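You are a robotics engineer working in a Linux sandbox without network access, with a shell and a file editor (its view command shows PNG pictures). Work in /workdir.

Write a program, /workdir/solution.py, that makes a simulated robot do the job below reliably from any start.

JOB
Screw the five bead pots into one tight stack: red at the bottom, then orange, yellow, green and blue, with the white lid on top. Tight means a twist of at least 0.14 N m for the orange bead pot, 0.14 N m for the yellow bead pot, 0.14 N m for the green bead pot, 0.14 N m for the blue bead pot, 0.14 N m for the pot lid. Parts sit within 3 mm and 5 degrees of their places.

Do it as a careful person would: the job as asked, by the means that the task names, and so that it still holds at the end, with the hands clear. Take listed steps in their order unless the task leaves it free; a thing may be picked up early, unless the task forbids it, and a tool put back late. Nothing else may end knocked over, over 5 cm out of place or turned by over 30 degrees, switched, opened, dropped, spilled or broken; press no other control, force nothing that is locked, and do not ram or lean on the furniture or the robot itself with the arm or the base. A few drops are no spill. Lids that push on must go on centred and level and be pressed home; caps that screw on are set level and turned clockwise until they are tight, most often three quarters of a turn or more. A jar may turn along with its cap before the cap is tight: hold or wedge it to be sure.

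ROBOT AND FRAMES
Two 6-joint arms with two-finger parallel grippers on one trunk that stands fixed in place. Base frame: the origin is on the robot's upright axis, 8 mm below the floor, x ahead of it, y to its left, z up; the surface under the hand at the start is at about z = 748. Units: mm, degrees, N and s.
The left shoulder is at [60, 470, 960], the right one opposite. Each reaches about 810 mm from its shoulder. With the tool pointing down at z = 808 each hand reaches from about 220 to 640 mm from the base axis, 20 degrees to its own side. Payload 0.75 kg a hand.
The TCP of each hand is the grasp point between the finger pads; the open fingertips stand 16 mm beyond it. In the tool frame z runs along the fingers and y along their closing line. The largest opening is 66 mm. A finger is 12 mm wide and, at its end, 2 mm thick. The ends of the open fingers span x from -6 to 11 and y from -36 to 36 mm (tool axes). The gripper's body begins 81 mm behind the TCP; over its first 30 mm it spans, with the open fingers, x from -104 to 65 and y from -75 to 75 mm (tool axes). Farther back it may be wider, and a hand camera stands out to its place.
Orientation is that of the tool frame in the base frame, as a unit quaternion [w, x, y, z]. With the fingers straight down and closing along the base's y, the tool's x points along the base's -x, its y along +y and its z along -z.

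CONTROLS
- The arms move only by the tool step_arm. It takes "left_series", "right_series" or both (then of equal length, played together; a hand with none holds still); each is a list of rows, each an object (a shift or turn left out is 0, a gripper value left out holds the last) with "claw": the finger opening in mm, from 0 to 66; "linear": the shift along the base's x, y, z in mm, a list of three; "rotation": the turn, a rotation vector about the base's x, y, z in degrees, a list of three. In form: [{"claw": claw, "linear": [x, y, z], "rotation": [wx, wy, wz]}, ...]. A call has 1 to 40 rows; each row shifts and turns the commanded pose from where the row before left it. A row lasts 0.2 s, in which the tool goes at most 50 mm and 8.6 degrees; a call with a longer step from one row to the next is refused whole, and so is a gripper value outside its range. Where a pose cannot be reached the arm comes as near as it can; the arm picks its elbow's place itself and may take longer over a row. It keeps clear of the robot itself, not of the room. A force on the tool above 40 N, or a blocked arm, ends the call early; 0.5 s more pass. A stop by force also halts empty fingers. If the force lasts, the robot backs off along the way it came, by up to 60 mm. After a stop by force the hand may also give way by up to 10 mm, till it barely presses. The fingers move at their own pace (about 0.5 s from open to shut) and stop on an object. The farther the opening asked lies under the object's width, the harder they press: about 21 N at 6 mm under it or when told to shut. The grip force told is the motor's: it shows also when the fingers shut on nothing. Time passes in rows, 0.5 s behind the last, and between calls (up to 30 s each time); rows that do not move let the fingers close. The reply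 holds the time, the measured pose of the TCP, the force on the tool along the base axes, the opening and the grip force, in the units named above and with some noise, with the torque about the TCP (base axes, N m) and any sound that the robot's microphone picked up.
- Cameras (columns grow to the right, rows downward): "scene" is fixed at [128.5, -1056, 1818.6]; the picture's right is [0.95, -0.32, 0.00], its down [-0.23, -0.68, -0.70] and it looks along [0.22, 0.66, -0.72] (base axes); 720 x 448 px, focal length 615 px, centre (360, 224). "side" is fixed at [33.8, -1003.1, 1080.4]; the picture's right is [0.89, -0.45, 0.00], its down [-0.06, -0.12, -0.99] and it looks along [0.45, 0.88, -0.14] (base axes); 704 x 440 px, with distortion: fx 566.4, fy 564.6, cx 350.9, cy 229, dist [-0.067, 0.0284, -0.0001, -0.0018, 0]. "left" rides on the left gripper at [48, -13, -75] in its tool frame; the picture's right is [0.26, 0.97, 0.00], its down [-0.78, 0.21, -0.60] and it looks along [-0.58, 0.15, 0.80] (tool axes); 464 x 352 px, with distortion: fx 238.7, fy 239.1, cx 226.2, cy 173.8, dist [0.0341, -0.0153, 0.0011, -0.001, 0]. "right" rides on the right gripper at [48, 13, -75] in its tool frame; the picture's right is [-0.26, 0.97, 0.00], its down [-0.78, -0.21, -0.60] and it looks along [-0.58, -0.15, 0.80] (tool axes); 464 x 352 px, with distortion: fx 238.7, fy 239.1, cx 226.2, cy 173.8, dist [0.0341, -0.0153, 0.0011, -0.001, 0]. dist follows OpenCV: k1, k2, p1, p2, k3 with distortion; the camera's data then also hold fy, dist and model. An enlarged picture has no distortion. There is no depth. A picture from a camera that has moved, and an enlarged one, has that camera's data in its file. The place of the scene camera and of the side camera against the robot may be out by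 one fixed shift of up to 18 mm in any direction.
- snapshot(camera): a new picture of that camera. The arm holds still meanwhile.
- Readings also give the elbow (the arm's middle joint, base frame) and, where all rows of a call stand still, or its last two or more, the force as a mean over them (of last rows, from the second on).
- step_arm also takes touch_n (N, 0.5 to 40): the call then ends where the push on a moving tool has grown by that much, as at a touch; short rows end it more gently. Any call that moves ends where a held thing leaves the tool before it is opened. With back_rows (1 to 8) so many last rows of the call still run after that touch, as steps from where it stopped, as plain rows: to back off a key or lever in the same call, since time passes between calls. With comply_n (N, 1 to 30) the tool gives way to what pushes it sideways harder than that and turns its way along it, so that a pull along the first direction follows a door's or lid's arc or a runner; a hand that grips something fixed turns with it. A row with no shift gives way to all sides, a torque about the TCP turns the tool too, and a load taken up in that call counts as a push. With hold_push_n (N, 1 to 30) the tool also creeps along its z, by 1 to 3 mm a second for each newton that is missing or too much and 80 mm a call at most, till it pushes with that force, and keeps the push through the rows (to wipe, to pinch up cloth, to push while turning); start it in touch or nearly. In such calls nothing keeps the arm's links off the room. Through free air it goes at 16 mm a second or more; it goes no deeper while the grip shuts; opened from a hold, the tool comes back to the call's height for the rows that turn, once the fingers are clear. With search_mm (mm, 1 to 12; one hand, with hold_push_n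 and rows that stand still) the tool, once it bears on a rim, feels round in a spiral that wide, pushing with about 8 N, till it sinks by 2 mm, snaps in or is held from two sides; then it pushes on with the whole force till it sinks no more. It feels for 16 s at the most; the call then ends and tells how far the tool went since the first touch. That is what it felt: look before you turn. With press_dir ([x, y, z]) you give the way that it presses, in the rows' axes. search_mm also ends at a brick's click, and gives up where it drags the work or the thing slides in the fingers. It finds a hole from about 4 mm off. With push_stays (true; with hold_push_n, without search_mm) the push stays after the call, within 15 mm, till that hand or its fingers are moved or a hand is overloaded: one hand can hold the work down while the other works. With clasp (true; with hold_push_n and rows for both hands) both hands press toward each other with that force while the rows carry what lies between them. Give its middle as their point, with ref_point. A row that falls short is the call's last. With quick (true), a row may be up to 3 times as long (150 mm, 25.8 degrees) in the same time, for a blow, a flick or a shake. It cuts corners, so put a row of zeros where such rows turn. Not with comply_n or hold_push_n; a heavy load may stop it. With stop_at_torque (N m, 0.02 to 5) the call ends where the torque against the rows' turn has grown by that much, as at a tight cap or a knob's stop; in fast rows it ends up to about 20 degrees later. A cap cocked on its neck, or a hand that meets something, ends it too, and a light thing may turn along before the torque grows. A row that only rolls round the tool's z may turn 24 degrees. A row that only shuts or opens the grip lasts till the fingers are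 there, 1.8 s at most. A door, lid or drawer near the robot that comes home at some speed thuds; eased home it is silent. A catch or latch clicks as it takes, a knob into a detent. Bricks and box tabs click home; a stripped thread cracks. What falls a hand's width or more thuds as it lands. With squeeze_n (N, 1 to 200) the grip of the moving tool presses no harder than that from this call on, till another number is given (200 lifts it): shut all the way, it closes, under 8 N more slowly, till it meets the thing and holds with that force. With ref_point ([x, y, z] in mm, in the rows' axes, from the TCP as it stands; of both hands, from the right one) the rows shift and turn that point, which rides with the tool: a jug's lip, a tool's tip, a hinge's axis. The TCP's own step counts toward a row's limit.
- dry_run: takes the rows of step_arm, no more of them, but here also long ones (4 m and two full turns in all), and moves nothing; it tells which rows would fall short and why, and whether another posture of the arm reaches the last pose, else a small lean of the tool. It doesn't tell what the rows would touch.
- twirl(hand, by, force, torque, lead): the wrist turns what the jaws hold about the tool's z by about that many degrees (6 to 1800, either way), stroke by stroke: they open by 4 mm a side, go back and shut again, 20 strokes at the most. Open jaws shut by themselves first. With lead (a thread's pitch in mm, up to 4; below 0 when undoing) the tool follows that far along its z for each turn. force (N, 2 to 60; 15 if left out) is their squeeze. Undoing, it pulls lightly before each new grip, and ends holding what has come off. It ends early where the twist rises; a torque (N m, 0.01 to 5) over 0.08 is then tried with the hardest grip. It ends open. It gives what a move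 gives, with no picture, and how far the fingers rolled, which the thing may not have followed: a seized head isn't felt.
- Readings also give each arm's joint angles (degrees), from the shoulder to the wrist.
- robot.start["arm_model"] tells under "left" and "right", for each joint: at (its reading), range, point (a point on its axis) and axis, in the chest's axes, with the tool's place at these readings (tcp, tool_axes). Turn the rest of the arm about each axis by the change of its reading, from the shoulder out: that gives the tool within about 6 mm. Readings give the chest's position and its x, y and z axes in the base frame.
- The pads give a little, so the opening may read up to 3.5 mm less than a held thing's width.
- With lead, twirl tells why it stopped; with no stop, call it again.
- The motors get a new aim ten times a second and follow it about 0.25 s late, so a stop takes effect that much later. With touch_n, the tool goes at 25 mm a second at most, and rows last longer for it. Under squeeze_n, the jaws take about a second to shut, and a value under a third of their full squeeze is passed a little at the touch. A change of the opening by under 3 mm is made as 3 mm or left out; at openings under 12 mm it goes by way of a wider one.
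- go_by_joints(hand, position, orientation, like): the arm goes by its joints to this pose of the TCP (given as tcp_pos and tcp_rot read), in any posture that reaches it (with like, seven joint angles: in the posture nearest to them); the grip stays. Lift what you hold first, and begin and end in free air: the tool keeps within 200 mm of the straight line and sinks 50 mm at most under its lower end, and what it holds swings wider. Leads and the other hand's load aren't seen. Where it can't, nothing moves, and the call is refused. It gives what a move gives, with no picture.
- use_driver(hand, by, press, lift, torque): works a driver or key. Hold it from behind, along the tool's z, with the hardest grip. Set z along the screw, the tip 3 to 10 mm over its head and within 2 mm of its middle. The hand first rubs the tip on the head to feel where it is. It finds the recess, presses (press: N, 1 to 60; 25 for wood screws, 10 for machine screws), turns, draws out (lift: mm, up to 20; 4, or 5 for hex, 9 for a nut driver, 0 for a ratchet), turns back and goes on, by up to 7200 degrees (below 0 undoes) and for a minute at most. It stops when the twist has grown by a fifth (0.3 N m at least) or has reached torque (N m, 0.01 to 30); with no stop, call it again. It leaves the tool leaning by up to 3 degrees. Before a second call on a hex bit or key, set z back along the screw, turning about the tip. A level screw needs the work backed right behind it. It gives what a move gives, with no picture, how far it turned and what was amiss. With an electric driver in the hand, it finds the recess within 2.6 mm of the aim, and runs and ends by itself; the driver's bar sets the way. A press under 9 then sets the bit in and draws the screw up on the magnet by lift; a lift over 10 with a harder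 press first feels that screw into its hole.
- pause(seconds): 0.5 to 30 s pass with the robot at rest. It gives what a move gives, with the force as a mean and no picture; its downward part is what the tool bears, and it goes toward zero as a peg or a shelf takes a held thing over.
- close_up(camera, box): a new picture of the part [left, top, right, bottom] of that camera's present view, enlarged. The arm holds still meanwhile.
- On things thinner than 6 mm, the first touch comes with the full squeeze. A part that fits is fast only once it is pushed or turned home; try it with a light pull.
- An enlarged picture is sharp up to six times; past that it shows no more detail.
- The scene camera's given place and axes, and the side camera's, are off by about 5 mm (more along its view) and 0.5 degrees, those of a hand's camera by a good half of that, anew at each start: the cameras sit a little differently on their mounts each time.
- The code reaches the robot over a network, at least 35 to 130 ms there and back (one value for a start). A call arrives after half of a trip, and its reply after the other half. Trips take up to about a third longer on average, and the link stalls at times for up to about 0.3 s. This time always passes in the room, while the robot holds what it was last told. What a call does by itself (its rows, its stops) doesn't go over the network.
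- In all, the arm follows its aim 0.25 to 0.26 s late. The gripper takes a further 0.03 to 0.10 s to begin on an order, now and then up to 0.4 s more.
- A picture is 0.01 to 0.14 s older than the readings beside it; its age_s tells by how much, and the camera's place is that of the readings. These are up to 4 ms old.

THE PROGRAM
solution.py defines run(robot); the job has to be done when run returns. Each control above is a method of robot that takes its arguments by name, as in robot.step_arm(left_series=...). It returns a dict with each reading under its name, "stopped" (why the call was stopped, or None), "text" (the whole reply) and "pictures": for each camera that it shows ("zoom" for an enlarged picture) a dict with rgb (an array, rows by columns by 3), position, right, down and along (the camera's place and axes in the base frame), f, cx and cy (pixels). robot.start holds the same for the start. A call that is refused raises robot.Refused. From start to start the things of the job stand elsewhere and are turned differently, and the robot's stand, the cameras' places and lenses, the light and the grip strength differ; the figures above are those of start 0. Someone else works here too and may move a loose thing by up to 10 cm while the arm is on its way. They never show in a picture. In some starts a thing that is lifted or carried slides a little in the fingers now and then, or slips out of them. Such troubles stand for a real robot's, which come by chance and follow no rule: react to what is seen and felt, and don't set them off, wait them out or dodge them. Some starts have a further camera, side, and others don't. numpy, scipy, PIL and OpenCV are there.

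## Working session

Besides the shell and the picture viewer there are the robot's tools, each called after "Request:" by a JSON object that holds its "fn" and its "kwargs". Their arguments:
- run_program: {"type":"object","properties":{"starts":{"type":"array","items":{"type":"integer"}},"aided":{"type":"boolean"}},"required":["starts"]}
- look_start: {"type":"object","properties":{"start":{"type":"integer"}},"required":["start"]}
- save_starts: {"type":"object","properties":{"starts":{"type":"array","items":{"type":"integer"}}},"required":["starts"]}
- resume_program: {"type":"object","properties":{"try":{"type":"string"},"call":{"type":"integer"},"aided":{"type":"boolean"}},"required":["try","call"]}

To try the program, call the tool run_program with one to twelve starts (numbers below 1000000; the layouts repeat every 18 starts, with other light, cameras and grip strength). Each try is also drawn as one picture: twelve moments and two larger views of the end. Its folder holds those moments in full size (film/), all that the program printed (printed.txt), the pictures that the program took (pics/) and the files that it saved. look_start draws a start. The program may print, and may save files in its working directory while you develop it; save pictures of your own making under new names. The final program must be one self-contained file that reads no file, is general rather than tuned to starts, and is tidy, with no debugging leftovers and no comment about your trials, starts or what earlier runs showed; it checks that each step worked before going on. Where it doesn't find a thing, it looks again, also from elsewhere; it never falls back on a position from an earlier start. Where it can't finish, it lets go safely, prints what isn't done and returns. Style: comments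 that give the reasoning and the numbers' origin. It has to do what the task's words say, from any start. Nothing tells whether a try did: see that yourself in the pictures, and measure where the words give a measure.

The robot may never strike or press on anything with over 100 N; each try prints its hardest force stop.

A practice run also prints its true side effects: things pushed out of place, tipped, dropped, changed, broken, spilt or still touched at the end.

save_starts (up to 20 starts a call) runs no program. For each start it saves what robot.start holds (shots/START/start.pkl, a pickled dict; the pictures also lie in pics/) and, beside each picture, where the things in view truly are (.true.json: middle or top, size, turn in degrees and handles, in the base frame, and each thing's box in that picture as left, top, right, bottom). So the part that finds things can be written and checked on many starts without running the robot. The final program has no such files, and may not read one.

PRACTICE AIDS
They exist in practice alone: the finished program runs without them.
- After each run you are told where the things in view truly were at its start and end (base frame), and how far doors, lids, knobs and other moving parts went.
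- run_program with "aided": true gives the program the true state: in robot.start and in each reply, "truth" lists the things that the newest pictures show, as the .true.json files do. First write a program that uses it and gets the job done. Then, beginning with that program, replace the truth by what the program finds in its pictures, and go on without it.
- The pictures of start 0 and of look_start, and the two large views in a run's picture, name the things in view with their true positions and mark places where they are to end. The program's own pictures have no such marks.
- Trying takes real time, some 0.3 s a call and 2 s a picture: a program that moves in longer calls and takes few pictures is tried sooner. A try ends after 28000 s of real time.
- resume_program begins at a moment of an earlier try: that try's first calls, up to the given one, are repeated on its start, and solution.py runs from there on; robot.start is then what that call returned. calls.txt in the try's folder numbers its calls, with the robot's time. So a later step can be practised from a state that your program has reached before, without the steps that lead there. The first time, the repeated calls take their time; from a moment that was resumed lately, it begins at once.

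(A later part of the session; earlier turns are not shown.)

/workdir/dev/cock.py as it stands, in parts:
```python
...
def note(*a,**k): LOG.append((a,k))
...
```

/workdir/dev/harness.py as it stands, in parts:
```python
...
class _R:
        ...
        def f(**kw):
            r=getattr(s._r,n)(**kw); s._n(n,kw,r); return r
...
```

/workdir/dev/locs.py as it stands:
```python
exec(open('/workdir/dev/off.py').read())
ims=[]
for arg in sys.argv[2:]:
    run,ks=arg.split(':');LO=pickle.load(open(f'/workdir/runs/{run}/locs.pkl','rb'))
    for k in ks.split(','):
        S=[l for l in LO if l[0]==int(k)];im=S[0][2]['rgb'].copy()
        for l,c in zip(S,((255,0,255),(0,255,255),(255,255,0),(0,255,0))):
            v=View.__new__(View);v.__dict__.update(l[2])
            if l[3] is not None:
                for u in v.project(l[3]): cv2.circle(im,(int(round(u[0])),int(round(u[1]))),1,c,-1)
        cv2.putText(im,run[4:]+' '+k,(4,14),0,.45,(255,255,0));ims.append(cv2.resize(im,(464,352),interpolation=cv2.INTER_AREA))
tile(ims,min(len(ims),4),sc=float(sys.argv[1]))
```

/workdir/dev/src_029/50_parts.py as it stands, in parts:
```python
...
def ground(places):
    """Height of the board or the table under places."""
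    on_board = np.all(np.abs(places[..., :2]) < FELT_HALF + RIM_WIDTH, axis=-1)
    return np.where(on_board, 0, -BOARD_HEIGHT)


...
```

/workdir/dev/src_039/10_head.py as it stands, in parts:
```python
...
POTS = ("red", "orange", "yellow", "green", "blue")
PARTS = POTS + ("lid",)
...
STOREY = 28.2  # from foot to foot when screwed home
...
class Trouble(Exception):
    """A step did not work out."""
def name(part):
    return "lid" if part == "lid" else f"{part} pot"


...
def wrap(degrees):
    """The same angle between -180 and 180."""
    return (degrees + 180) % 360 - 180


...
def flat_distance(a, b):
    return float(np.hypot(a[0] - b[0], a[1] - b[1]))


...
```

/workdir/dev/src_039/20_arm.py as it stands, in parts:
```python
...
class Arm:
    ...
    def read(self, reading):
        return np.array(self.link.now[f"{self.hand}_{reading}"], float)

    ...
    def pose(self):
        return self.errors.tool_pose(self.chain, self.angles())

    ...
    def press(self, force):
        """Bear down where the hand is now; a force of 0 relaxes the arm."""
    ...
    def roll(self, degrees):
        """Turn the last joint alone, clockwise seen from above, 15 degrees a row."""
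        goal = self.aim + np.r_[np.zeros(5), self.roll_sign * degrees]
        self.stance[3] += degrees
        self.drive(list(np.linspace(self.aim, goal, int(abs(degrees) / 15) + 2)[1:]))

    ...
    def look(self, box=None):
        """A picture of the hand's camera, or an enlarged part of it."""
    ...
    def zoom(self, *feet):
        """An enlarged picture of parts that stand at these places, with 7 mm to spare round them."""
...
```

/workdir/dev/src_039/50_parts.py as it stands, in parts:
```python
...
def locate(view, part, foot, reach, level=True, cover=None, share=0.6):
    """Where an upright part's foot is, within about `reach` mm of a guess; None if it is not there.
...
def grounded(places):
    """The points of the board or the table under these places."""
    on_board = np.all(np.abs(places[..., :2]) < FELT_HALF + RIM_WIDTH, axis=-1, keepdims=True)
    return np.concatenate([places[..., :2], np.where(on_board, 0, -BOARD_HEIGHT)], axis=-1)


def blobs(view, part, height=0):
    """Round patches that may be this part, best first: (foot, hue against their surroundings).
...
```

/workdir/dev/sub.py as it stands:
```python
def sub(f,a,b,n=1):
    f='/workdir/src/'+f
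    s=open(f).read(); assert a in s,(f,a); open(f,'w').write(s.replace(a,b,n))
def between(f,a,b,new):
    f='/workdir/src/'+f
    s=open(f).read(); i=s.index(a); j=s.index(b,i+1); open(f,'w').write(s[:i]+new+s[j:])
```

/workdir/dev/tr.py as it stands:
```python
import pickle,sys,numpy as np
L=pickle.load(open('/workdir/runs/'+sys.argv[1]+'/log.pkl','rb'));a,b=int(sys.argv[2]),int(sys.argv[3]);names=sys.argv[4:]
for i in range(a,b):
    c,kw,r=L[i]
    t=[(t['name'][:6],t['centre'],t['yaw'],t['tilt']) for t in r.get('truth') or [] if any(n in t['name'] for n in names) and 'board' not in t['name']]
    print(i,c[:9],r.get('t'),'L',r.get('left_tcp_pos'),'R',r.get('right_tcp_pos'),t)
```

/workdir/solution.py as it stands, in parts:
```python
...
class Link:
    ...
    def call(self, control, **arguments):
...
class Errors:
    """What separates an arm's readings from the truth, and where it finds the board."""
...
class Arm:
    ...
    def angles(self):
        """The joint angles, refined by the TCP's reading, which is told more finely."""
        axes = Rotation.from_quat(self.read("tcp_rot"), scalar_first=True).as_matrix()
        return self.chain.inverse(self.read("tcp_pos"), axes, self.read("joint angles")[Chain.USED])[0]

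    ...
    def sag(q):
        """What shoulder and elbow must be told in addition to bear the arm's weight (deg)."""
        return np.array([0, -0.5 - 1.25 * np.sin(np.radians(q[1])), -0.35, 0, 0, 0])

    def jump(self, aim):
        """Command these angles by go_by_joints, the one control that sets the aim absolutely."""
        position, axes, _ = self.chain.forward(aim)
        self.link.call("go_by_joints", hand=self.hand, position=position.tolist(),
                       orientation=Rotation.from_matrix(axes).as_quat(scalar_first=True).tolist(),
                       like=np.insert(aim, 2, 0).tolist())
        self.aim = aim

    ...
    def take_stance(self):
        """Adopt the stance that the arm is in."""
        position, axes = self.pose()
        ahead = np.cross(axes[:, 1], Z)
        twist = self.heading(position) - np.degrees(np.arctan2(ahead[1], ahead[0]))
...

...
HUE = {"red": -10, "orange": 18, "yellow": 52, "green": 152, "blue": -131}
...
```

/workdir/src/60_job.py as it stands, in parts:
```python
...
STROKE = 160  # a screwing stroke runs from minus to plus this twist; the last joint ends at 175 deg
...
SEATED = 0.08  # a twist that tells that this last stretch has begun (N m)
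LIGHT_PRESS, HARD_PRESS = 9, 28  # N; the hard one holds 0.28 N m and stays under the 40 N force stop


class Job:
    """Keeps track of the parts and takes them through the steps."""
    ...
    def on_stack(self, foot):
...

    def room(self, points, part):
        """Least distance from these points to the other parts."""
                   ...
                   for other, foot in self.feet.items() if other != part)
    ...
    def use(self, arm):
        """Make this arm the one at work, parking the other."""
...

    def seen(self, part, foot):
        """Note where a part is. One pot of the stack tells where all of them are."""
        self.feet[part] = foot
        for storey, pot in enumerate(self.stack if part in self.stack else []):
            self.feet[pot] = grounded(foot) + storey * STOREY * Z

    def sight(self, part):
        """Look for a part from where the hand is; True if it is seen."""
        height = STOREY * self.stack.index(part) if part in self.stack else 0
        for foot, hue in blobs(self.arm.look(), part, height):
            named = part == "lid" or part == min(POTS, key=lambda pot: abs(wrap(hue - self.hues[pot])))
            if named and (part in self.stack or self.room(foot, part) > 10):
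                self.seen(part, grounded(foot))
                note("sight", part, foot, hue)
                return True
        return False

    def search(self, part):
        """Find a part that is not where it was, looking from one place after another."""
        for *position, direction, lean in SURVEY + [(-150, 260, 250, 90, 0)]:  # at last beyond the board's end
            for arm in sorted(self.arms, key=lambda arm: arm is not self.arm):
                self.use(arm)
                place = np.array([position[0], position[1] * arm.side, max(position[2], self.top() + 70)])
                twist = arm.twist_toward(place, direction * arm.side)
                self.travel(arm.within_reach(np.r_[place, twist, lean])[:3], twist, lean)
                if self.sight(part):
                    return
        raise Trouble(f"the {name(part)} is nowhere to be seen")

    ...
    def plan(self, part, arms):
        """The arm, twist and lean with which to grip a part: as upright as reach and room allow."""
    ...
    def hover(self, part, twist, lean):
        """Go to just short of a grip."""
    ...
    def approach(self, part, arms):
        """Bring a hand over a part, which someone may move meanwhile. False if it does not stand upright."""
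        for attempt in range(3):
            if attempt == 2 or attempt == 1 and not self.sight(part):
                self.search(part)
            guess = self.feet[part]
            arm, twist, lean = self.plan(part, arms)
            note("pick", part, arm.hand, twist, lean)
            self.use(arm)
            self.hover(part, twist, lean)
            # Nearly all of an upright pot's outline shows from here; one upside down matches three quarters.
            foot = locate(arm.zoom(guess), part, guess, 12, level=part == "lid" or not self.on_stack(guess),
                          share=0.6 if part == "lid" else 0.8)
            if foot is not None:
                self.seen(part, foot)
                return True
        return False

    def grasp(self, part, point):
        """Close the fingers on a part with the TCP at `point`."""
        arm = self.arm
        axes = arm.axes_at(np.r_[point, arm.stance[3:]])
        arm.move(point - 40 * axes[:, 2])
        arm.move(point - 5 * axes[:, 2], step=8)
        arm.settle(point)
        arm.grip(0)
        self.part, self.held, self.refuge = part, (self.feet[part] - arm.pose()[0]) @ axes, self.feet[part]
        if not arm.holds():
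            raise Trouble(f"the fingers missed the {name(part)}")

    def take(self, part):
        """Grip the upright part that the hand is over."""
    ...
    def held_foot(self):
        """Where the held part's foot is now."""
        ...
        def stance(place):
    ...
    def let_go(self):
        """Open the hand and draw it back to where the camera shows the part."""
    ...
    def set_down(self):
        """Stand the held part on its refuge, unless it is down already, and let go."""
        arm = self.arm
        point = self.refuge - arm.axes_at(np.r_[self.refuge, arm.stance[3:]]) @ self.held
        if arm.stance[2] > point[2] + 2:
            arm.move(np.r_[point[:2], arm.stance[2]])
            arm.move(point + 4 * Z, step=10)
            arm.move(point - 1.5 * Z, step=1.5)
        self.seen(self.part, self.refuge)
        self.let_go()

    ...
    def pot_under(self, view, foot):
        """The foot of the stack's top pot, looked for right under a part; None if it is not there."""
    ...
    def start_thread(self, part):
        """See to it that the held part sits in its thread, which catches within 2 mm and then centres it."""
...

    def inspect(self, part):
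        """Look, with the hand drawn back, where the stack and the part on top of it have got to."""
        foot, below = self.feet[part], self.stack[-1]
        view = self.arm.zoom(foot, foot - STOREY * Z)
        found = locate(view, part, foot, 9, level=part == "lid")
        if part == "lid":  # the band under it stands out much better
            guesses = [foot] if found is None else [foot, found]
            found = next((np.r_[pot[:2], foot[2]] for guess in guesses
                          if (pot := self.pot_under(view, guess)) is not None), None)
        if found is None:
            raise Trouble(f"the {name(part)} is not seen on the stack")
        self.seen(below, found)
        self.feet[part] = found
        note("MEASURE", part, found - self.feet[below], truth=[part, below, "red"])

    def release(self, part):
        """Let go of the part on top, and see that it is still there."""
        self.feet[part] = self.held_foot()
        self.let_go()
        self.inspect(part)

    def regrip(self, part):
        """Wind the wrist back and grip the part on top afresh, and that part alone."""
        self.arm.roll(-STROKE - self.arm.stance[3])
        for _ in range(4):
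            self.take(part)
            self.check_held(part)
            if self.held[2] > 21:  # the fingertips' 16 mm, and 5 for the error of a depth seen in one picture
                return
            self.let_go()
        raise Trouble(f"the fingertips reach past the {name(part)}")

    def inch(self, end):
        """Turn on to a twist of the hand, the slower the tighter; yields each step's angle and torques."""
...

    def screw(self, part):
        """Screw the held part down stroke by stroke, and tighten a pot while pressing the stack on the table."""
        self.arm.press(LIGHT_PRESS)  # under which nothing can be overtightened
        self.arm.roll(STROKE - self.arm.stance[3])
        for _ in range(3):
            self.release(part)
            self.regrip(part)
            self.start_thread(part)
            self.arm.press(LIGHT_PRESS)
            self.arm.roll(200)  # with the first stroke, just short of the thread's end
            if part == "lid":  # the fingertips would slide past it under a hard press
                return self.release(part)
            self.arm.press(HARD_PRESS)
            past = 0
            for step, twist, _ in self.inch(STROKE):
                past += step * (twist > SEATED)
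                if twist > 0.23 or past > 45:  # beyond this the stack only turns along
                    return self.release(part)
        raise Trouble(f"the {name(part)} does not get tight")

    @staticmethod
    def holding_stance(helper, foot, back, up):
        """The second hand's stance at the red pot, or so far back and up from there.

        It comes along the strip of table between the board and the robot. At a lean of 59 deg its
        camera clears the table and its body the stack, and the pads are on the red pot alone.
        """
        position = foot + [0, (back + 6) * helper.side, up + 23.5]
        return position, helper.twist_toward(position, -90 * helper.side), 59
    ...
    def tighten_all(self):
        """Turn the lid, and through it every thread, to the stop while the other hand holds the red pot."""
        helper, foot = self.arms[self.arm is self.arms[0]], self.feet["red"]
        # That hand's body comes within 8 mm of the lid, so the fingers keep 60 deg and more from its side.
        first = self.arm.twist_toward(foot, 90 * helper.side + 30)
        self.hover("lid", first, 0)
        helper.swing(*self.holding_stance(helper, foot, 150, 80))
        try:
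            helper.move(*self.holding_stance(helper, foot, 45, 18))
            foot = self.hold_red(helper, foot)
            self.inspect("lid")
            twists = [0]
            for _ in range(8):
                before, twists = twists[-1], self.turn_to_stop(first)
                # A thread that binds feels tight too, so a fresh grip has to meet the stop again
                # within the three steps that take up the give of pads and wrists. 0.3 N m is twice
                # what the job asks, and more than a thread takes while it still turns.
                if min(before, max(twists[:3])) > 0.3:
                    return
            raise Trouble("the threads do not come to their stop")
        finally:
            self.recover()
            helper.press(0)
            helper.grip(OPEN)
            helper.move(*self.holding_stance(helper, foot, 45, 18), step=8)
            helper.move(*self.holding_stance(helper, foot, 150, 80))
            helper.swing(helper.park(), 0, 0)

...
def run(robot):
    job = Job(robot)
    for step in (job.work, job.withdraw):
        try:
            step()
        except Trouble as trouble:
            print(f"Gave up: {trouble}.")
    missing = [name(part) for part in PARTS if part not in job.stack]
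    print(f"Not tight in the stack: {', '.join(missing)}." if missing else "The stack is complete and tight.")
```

View /workdir/m.png

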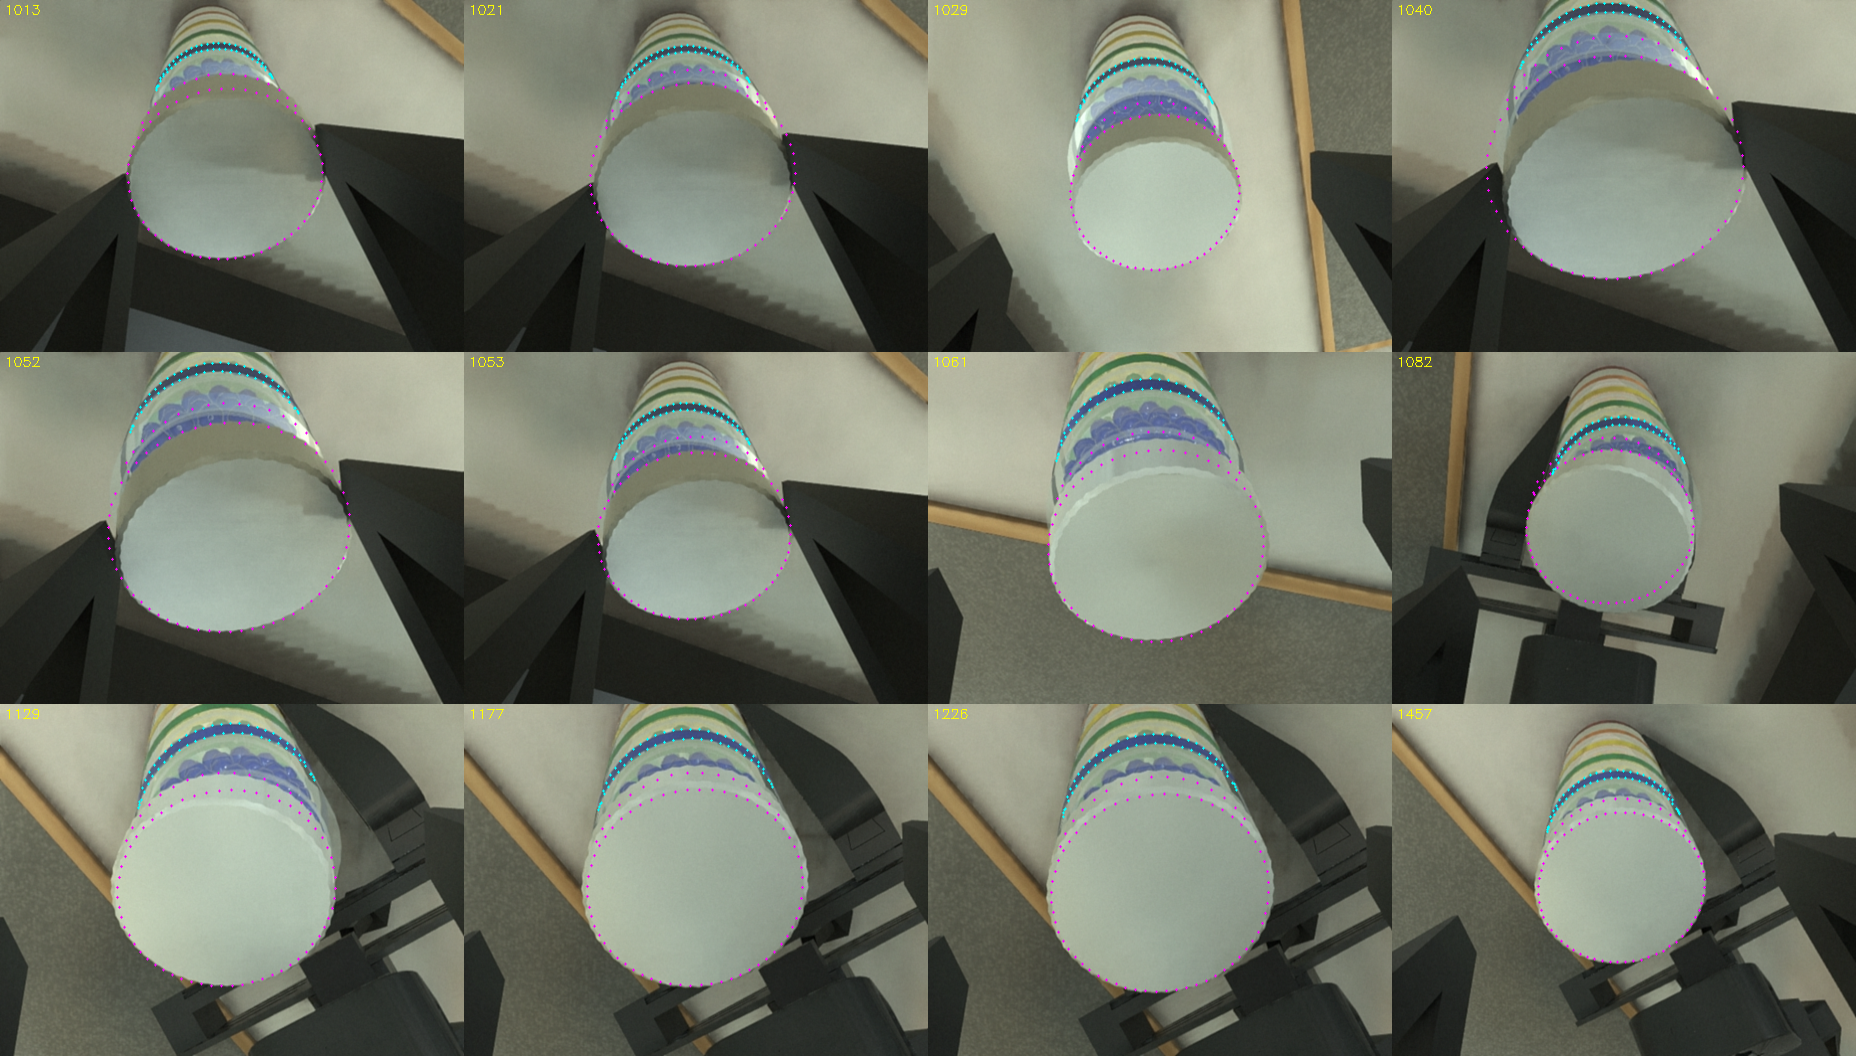

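```bash
cd /workdir && cat > dev/meas.py <<'EOF'
import re,sys,glob,pickle,numpy as np
P=['red','orange','yellow','green','blue','lid'];A=[];B=[]
for d in sum([sorted(glob.glob('/workdir/runs/'+a+'*')) for a in sys.argv[1:]],[]):
    try: L=pickle.load(open(d+'/log.pkl','rb'))
    except Exception: continue
    T={};H=[]
    for c,kw,r in L:
        for t in r.get('truth') or []:
            if 'pot' in t['name'] and 'board' not in t['name'] and 'leaf' not in t['name']: T[t['name'].replace('pot ','').split()[0]]=t
        H.append(dict(T))
    loc={};hold=False;out=[]
    for l in open(d+'/notes.txt'):
        w=l.split();k=int(w[0][1:])
        if w[1]=='holding': hold=True
        if w[1]=='loc': loc[w[2]]=(k,np.array(re.findall(r'\[([^\]]*)\]',l)[0].split(),float),float(w[-1]))
        if w[1]!='MEASURE': continue
        p=w[2];b=P[P.index(p)-1];t=np.subtract(H[k][p]['centre'],H[k][b]['centre'])
        v=np.array(re.findall(r'\[([^\]]*)\]',l)[0].split(),float)
        if p=='lid':
            o=loc['lid'][1]-loc['blue'][1];out.append('%s%.1f(%.2f)'%('h' if hold else '',np.hypot(*o[:2]),loc['lid'][2]))
        else: A.append((v[2]-t[2],t[2],v[2],d[14:],p))
    print(d[14:],' '.join(out))
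e=np.array([a[0] for a in A]);print(len(e),np.percentile(e,[0,2,10,50,90,98,100]))
EOF
python3 dev/meas.py 033 034 035 037 038 040
```

```text
033_start4 
034_start0 0.4(0.99) 0.4(0.89) h0.5(0.99) h0.6(0.95) h0.4(0.99) h0.5(0.99) h0.4(0.91) h0.5(0.99) h0.8(0.92) h0.4(0.99) h0.4(0.99) h1.0(0.87) h0.4(1.00) h0.8(0.93) h0.3(1.00) h0.7(0.95)
034_start14 0.1(0.99) 0.9(0.92) h1.2(0.93) h1.3(0.91) h1.1(0.91) h1.4(0.93) h1.4(0.92) h0.7(0.95)
034_start17 0.7(0.99) 0.5(0.93) h0.6(0.95) h0.7(0.92) h0.5(0.95) h0.5(0.96) h0.5(0.95)
034_start4 0.6(1.00) 0.4(0.93) h0.6(0.91) h0.5(0.91) h0.6(0.99) h0.7(0.99) h0.6(0.97) h0.7(0.97) h0.5(0.99) h0.4(0.99) h0.4(0.99) h0.4(0.96)
034_start8 1.2(1.00) 0.3(0.89) h0.6(0.93) h0.9(0.93) h0.2(0.91) h0.4(0.95) h0.5(0.93)
035_start0 0.5(0.91) 0.3(0.89) h0.2(0.89) h0.1(0.89) h0.5(0.89) h0.5(0.91) h0.9(0.87) h0.8(0.84) h1.0(0.86) h1.4(0.83) h1.6(0.68)
035_start14 0.1(0.99) 0.6(0.92) h0.8(0.93) h0.9(0.91) h0.9(0.93) h0.9(0.95) h0.9(0.93)
035_start2 
035_start4 0.4(0.99) 0.4(0.89) h0.1(0.93) h0.1(0.91) h0.1(0.92) h0.2(0.95) h0.4(0.93)
035_start6 0.7(0.99) 0.4(0.89) h0.1(0.96) h0.1(0.87) h0.0(0.95) h0.3(0.95) h0.5(0.95)
035_start9 0.2(1.00) 0.4(0.93) h0.7(0.96) h0.5(0.96) h0.9(0.95) h0.8(0.96)
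037_start10 
037_start11 
037_start2 
037_start7 
038_start18 0.4(1.00) 0.4(0.88) h0.5(0.95) h0.6(0.87) h0.8(0.93) h0.7(0.93) h0.7(0.89)
038_start19 0.4(0.97) 0.3(0.99) h0.3(0.95) h0.4(0.92) h0.4(0.93) h0.5(0.93) h0.6(0.93)
038_start20 1.4(1.00) 0.5(0.95) h1.1(0.93) h0.5(0.91) h0.5(0.88) h0.8(0.96) h0.9(0.95)
038_start21 0.4(0.84) 0.5(0.80) h0.7(0.97) h0.6(0.88) h0.8(0.84) h0.8(0.71)
038_start22 0.8(1.00) 0.2(0.92) h0.1(0.93) h0.3(0.95) h0.2(0.93) h0.4(0.95)
038_start23 0.9(1.00) 0.4(0.89) h0.7(0.96) h0.6(0.92) h0.8(0.95) h0.7(0.96) h0.7(0.92)
040_start27 0.2(0.87) 0.7(0.80) h1.1(0.95) h1.4(0.87) h1.5(0.95) h1.5(0.96) h1.5(0.93)
040_start28 
040_start33 0.4(0.99) 0.3(0.93) h0.2(0.93) h0.4(0.88) h0.4(0.92) h0.4(0.95) h0.5(0.93)
186 [-2.9  -2.43 -1.35  0.2   2.7   3.63  3.9 ]
```

```bash
cd /workdir && grep -A8 "does not get tight" runs/040_start28/notes.txt | cut -c1-200; python3 dev/locs.py 0.9 040_start28:$(grep -A8 "does not get tight" runs/040_start28/notes.txt | grep " loc " | head -2 | cut -d' ' -f1 | tr -d '#' | paste -sd,),709
```

```text
#784 TROUBLE the green pot does not get tight
#788 pick green left 0 0
#796 loc green [-241.8  -22.8   84.9] 0.36
#874 TROUBLE the green pot is nowhere to be seen
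#874 pick green left 0 0
#879 loc green [-202.5  -29.5   84.6] 0.13
#957 TROUBLE the green pot is nowhere to be seen
#957 pick green left 0 0
#962 loc green [-242.   -22.8   85.1] 0.36
```

View /workdir/m.png

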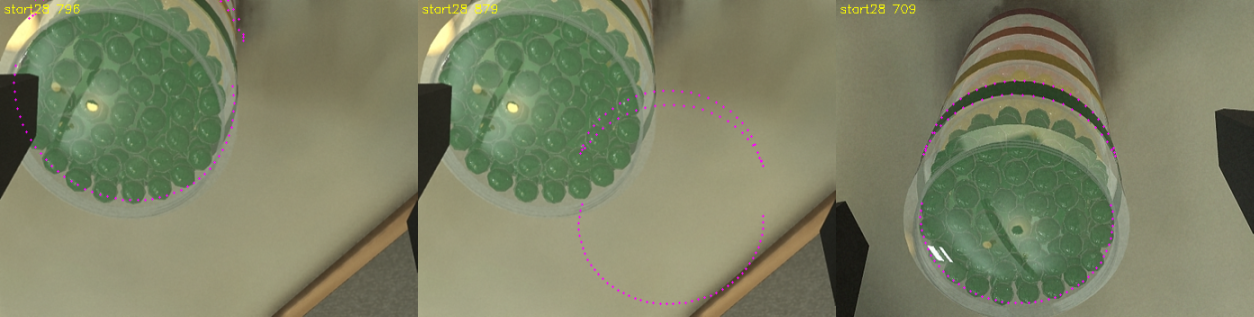

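```bash
cd /workdir && python3 - <<'EOF'
exec(open('/workdir/dev/sub.py').read())
J='60_job.py'
sub(J,'''LIGHT_PRESS, HARD_PRESS = 9, 28  # N; the hard one holds 0.28 N m and stays under the 40 N force stop
''','''LIGHT_PRESS = 9  # keeps the stack from turning along until then (N)
FIRM_PRESS = 0.6  # as a share of the grip's force; from about 0.8 on the fingers slide down a pot
''')
between(J,'    def seen(self','    def search','''    def seen(self, part, foot):
        """Note where a part is. One pot of the stack tells where all of them are."""
        self.feet[part] = foot
        for storey, pot in enumerate(self.stack if part in self.stack else []):
            self.feet[pot] = grounded(foot) + storey * STOREY * Z

    def sight(self, part, on_top=False):
        """Look from where the hand is for a part: in the stack, else on top of it or on the ground."""
        storey = self.stack.index(part) if part in self.stack else len(self.stack) if on_top else 0
        for foot, hue in blobs(self.arm.look(), part, storey * STOREY):
            named = part == "lid" or part == min(POTS, key=lambda pot: abs(wrap(hue - self.hues[pot])))
            if named and (part in self.stack or on_top or self.room(foot, part) > 10):
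                self.seen(part, grounded(foot) + storey * STOREY * Z)
                note("sight", part, foot, hue)
                return True
        return False

''')
between(J,'''        for attempt in range(3):
            if attempt == 2''','    def grasp','''        for attempt in range(3):
            if attempt == 2 or attempt == 1 and not self.sight(part, self.on_stack(self.feet[part])):
                self.search(part)
            guess = self.feet[part]
            arm, twist, lean = self.plan(part, arms)
            note("pick", part, arm.hand, twist, lean)
            self.use(arm)
            self.hover(part, twist, lean)
            # Nearly all of an upright pot's outline shows from here; one upside down matches three quarters.
            foot = locate(arm.zoom(guess), part, guess, 12, level=part == "lid" or not self.on_stack(guess),
                          share=0.6 if part == "lid" else 0.8)
            if foot is not None:
                if guess[2] > 0 and not self.on_stack(foot):  # the stack has been moved with the part on it
                    self.seen("red", foot)
                self.seen(part, foot)
                return True
        return False

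''')
sub(J,'''        self.seen(self.part, self.refuge)
''','''        self.seen(self.part, np.r_[self.held_foot()[:2], self.refuge[2]])
''')
between(J,'    def inspect(self','    def regrip','''    def inspect(self, part):
        """Look, with the hand drawn back, where the stack has got to. True if the part on top is centred."""
        foot, below = self.feet[part], self.stack[-1]
        view = self.arm.zoom(foot, foot - STOREY * Z)
        found = axis = locate(view, part, foot, 9, level=part == "lid")
        if part == "lid":  # the band under it stands out much better
            guesses = [foot] if found is None else [foot, found]
            axis = next((np.r_[pot[:2], foot[2]] for guess in guesses
                         if (pot := self.pot_under(view, guess)) is not None), None)
        if axis is None:
            raise Trouble(f"the {name(part)} is not seen on the stack")
        self.seen(below, axis)
        self.feet[part] = axis
        note("MEASURE", part, axis - self.feet[below], None if found is None else found - axis, truth=[part, below, "red"])
        # A cocked lid hangs 3 mm and more aside; the error of sight is half of that.
        return found is not None and flat_distance(found, axis) < 2.3

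    def release(self, part):
        """Let go of the part on top, and see that it is still there. True if it is centred."""
        self.feet[part] = self.held_foot()
        self.let_go()
        return self.inspect(part)

''')
between(J,'    def screw(self','    @staticmethod','''    def first_stroke(self, part):
        """Turn the held part far enough into its thread to let go of it."""
        arm = self.arm
        for _ in range(4):
            arm.press(LIGHT_PRESS)  # under which nothing can be overtightened
            arm.roll(STROKE - arm.stance[3])
            if self.release(part):
                return
            # The lid can tip on the neck unseen. Two crossed grips about the stack's axis push it level.
            arm.roll(90 - 2 * STROKE)
            self.take(part)
            self.release(part)
            self.regrip(part)
        raise Trouble(f"the {name(part)} sits cocked")

    def make_snug(self):
        """Press firmly and turn on until the twist has risen. False if the stroke ends before that."""
        arm, past = self.arm, 0
        arm.press(FIRM_PRESS * arm.read("gripper_force"))
        for step, twist, _ in self.inch(STROKE):
            past += step * (twist > SEATED)
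            # Once the thread holds harder than the table, the stack walks on its edge and drags the hand.
            if past > 25 or np.linalg.norm(arm.pose()[0] - arm.stance[:3]) > 3:
                return True
        return False

    def screw(self, part):
        """Screw the held part down stroke by stroke, while the hand presses the stack on the table."""
        self.first_stroke(part)
        for _ in range(3):
            self.regrip(part)
            self.start_thread(part)
            self.arm.press(LIGHT_PRESS)
            self.arm.roll(200)  # with the first stroke, just short of the thread's end
            snug = part == "lid" or self.make_snug()  # pressed firmly, the fingertips would slide past the lid
            if not self.release(part):
                raise Trouble(f"the {name(part)} sits cocked")
            if snug:
                return
        print(f"The {name(part)} is centred but does not feel snug; the last tightening will test it.")

''')
sub(J,'''            for _ in range(8):
                before''','''            for _ in range(14):
                before''')
between(J,'    missing = [name','\n\0' if False else 'The stack is complete','''    missing = ", ".join(name(part) for part in PARTS if part not in job.stack)
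    if missing:
        print(f"Not done: {missing}, and the last tightening of all threads.")
    else:
        print("''')
sub(J,'if guess[2] > 0 and not','if guess[2] > STOREY / 2 and not')
EOF
tail -18 src/60_job.py; grep -n "def run" -B3 -A25 dev/*.py | grep -i "errors\|stack" | head
```

```text
        """Leave the hands open and parked."""
        for arm in self.arms:
            arm.grip(OPEN)
        self.use(None)


def run(robot):
    job = Job(robot)
    for step in (job.work, job.withdraw):
        try:
            step()
        except Trouble as trouble:
            print(f"Gave up: {trouble}.")
    missing = ", ".join(name(part) for part in PARTS if part not in job.stack)
    if missing:
        print(f"Not done: {missing}, and the last tightening of all threads.")
    else:
        print("The stack is complete and tight.")
```

```bash
cd /workdir && sed -i 's/flat_distance(found, axis) < 2.3/flat_distance(found, axis) < 2.6/' src/60_job.py && cat > dev/stub27.py <<'EOF'

def _work(self):
    L,R=self.arms
    L.errors=Errors(np.array([-0.5,0.6,2.2,-0.,-0.6,0.1,-1.1,-0.2,-0.1,-0.1,-0.,-0.1,0.1,492.5,-0.9,743.9,-6.2]),[2.6,-1.5,1.6])
    R.errors=Errors(np.array([0.3,-0.2,-3.3,-2.8,0.8,-0.,3.6,0.3,0.1,-0.1,-0.2,0.,-0.,516.2,-4.1,739.9,-6.5]),[1.5,-4.9,0.8])
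    R.link.call("pause",seconds=0.5)
    for a in self.arms: a.idle=0.04;a.take_stance();q=a.angles();a.jump(q+a.sag(q));a.look()
    R.stance[3:]=-160,0
    self.arm=R;self.stack=list(POTS);self.seen("red",np.array([-184.2,-27.4,-8]));self.site=self.feet["red"]
    self.hues=dict(HUE)
    self.part="lid";self.held=np.array([3.6,0.3,20.]);self.feet["lid"]=self.refuge=self.held_foot()
    self.screw("lid");self.tighten_all();self.inspect("lid");self.stack.append("lid")
Job.work=_work
EOF
sh build.sh; cat dev/stub27.py >> solution.py
```

```text
(no output)
```

Request:
{"fn": "resume_program", "kwargs": {"try": "039_start27", "call": 960, "aided": true}}

```text
start 27: the program ran to its end; ended at 1293 s after 27 calls; force stops 0; side effects: none; picture: runs/044_start27/film.png
truly, at the start (base frame, mm): red bead pot middle [500.0, 7.0, 759.0], turned -95.0 degrees; orange bead pot middle [521.0, -196.0, 759.0], turned -95.0 degrees; yellow bead pot middle [481.0, 129.0, 759.0], turned -95.0 degrees; green bead pot middle [459.0, -110.0, 759.0], turned -95.0 degrees; blue bead pot middle [558.0, 202.0, 759.0], turned -95.0 degrees; pot lid middle [553.0, -74.0, 748.0], turned -95.0 degrees; bead pot board middle [500.0, 7.0, 738.0], turned -95.0 degrees
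truly, at the end (base frame, mm): red bead pot middle [323.0, 10.0, 751.0], turned -154.0 degrees; orange bead pot middle [323.0, 10.0, 779.0], turned -126.0 degrees; yellow bead pot middle [323.0, 10.0, 808.0], turned -138.0 degrees; green bead pot middle [323.0, 10.0, 836.0], turned 27.0 degrees; blue bead pot middle [323.0, 10.0, 864.0], turned -32.0 degrees; pot lid middle [302.0, -9.0, 859.0], turned 133.0 degrees
Gave up: the fingers missed the lid.
Not done: lid, and the last tightening of all threads.
```

```bash
cd /workdir && cat runs/044_start27/notes.txt | cut -c1-200; python3 dev/tr.py 044_start27 0 27 lid | cut -c1-200
```

```text
#13 loc lid [-185.8  -28.   138.2] 0.83
#13 loc blue [-184.8  -22.4  104.8] 0.72
#13 MEASURE lid [ 0.   0.  33.4] [-1.  -5.5  0. ] | lid 312 -8 884 y134 t15 | blu 314 2 864 y-31 t0 | red 314 2 751 y-153 t0
#20 settle 0 [-0.2 -0.7  0.2] [0.2 0.1]
0 start 1250.8 L [284.7, 407.0, 981.6] R [313.4, -14.5, 903.6] [('pot li', [311.0, -6.0, 884.0], 91.0, 8)]
1 pause 1251.9 L [284.7, 407.0, 981.6] R [313.4, -14.5, 903.5] [('pot li', [311.0, -6.0, 884.0], 91.0, 8)]
2 go_by_joi 1252.7 L [284.7, 407.0, 981.6] R [313.4, -14.5, 903.5] [('pot li', [312.0, -6.0, 884.0], 91.0, 8)]
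3 snapshot None L None R None [('pot li', [312.0, -6.0, 884.0], 91.0, 8)]
4 go_by_joi 1253.6 L [284.7, 407.0, 981.6] R [313.2, -14.7, 903.5] [('pot li', [311.0, -6.0, 884.0], 91.0, 8)]
5 snapshot None L None R None [('pot li', [311.0, -6.0, 884.0], 91.0, 8)]
6 step_arm 1255.2 L [284.7, 407.0, 981.6] R [313.0, -14.7, 903.4] [('pot li', [311.0, -6.0, 884.0], 91.0, 8)]
7 step_arm 1256.0 L [284.7, 407.0, 981.6] R [313.0, -14.7, 903.4] [('pot li', [311.0, -6.0, 884.0], 91.0, 8)]
8 step_arm 1261.2 L [284.7, 407.0, 981.5] R [314.0, -16.2, 901.5] [('pot li', [312.0, -7.0, 884.0], 134.0, 14)]
9 step_arm 1262.7 L [284.7, 407.0, 981.5] R [313.7, -16.7, 901.6] [('pot li', [312.0, -8.0, 884.0], 134.0, 14)]
10 step_arm 1263.7 L [284.7, 407.0, 981.5] R [313.9, -15.9, 901.6] [('pot li', [312.0, -8.0, 884.0], 134.0, 15)]
11 step_arm 1266.3 L [284.7, 407.0, 981.5] R [316.3, -3.5, 947.2] [('pot li', [312.0, -8.0, 884.0], 134.0, 15)]
12 go_by_joi 1267.1 L [284.7, 407.0, 981.5] R [316.5, -3.1, 949.8] [('pot li', [312.0, -8.0, 884.0], 134.0, 15)]
13 close_up None L None R None [('pot li', [312.0, -8.0, 884.0], 134.0, 15)]
14 step_arm 1271.1 L [284.7, 407.0, 981.5] R [316.9, -1.1, 949.3] [('pot li', [312.0, -8.0, 884.0], 134.0, 15)]
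15 step_arm 1272.5 L [284.7, 407.0, 981.5] R [314.5, -7.2, 943.4] [('pot li', [312.0, -8.0, 884.0], 134.0, 15)]
16 go_by_joi 1273.3 L [284.7, 407.0, 981.5] R [314.9, -7.7, 943.4] [('pot li', [312.0, -8.0, 884.0], 134.0, 15)]
17 step_arm 1275.7 L [284.7, 407.0, 981.5] R [315.0, -6.7, 910.4] [('pot li', [312.0, -8.0, 884.0], 134.0, 15)]
18 go_by_joi 1276.5 L [284.7, 407.0, 981.5] R [314.9, -6.9, 908.4] [('pot li', [312.0, -8.0, 884.0], 134.0, 15)]
19 step_arm 1277.9 L [284.7, 407.0, 981.5] R [314.5, -7.3, 904.7] [('pot li', [312.0, -8.0, 884.0], 134.0, 15)]
20 go_by_joi 1278.7 L [284.7, 407.0, 981.5] R [314.6, -7.1, 904.6] [('pot li', [312.0, -8.0, 884.0], 134.0, 15)]
21 step_arm 1280.1 L [284.7, 407.0, 981.5] R [314.4, -6.8, 904.8] [('pot li', [310.0, -2.0, 864.0], 134.0, 79)]
22 step_arm 1280.9 L [284.7, 407.0, 981.5] R [314.4, -6.8, 904.8] [('pot li', [310.0, -2.0, 864.0], 134.0, 79)]
23 step_arm 1282.1 L [284.7, 407.0, 981.5] R [314.5, -6.6, 904.8] [('pot li', [302.0, -9.0, 859.0], 133.0, 84)]
24 step_arm 1283.5 L [284.7, 407.0, 981.5] R [315.7, -7.9, 943.9] [('pot li', [302.0, -9.0, 859.0], 133.0, 84)]
25 go_by_joi 1284.3 L [284.7, 407.0, 981.5] R [315.8, -7.0, 945.3] [('pot li', [302.0, -9.0, 859.0], 133.0, 84)]
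26 step_arm 1291.7 L [284.7, 407.0, 981.5] R [267.3, -392.0, 982.0] [('pot li', [302.0, -9.0, 859.0], 133.0, 84)]
```

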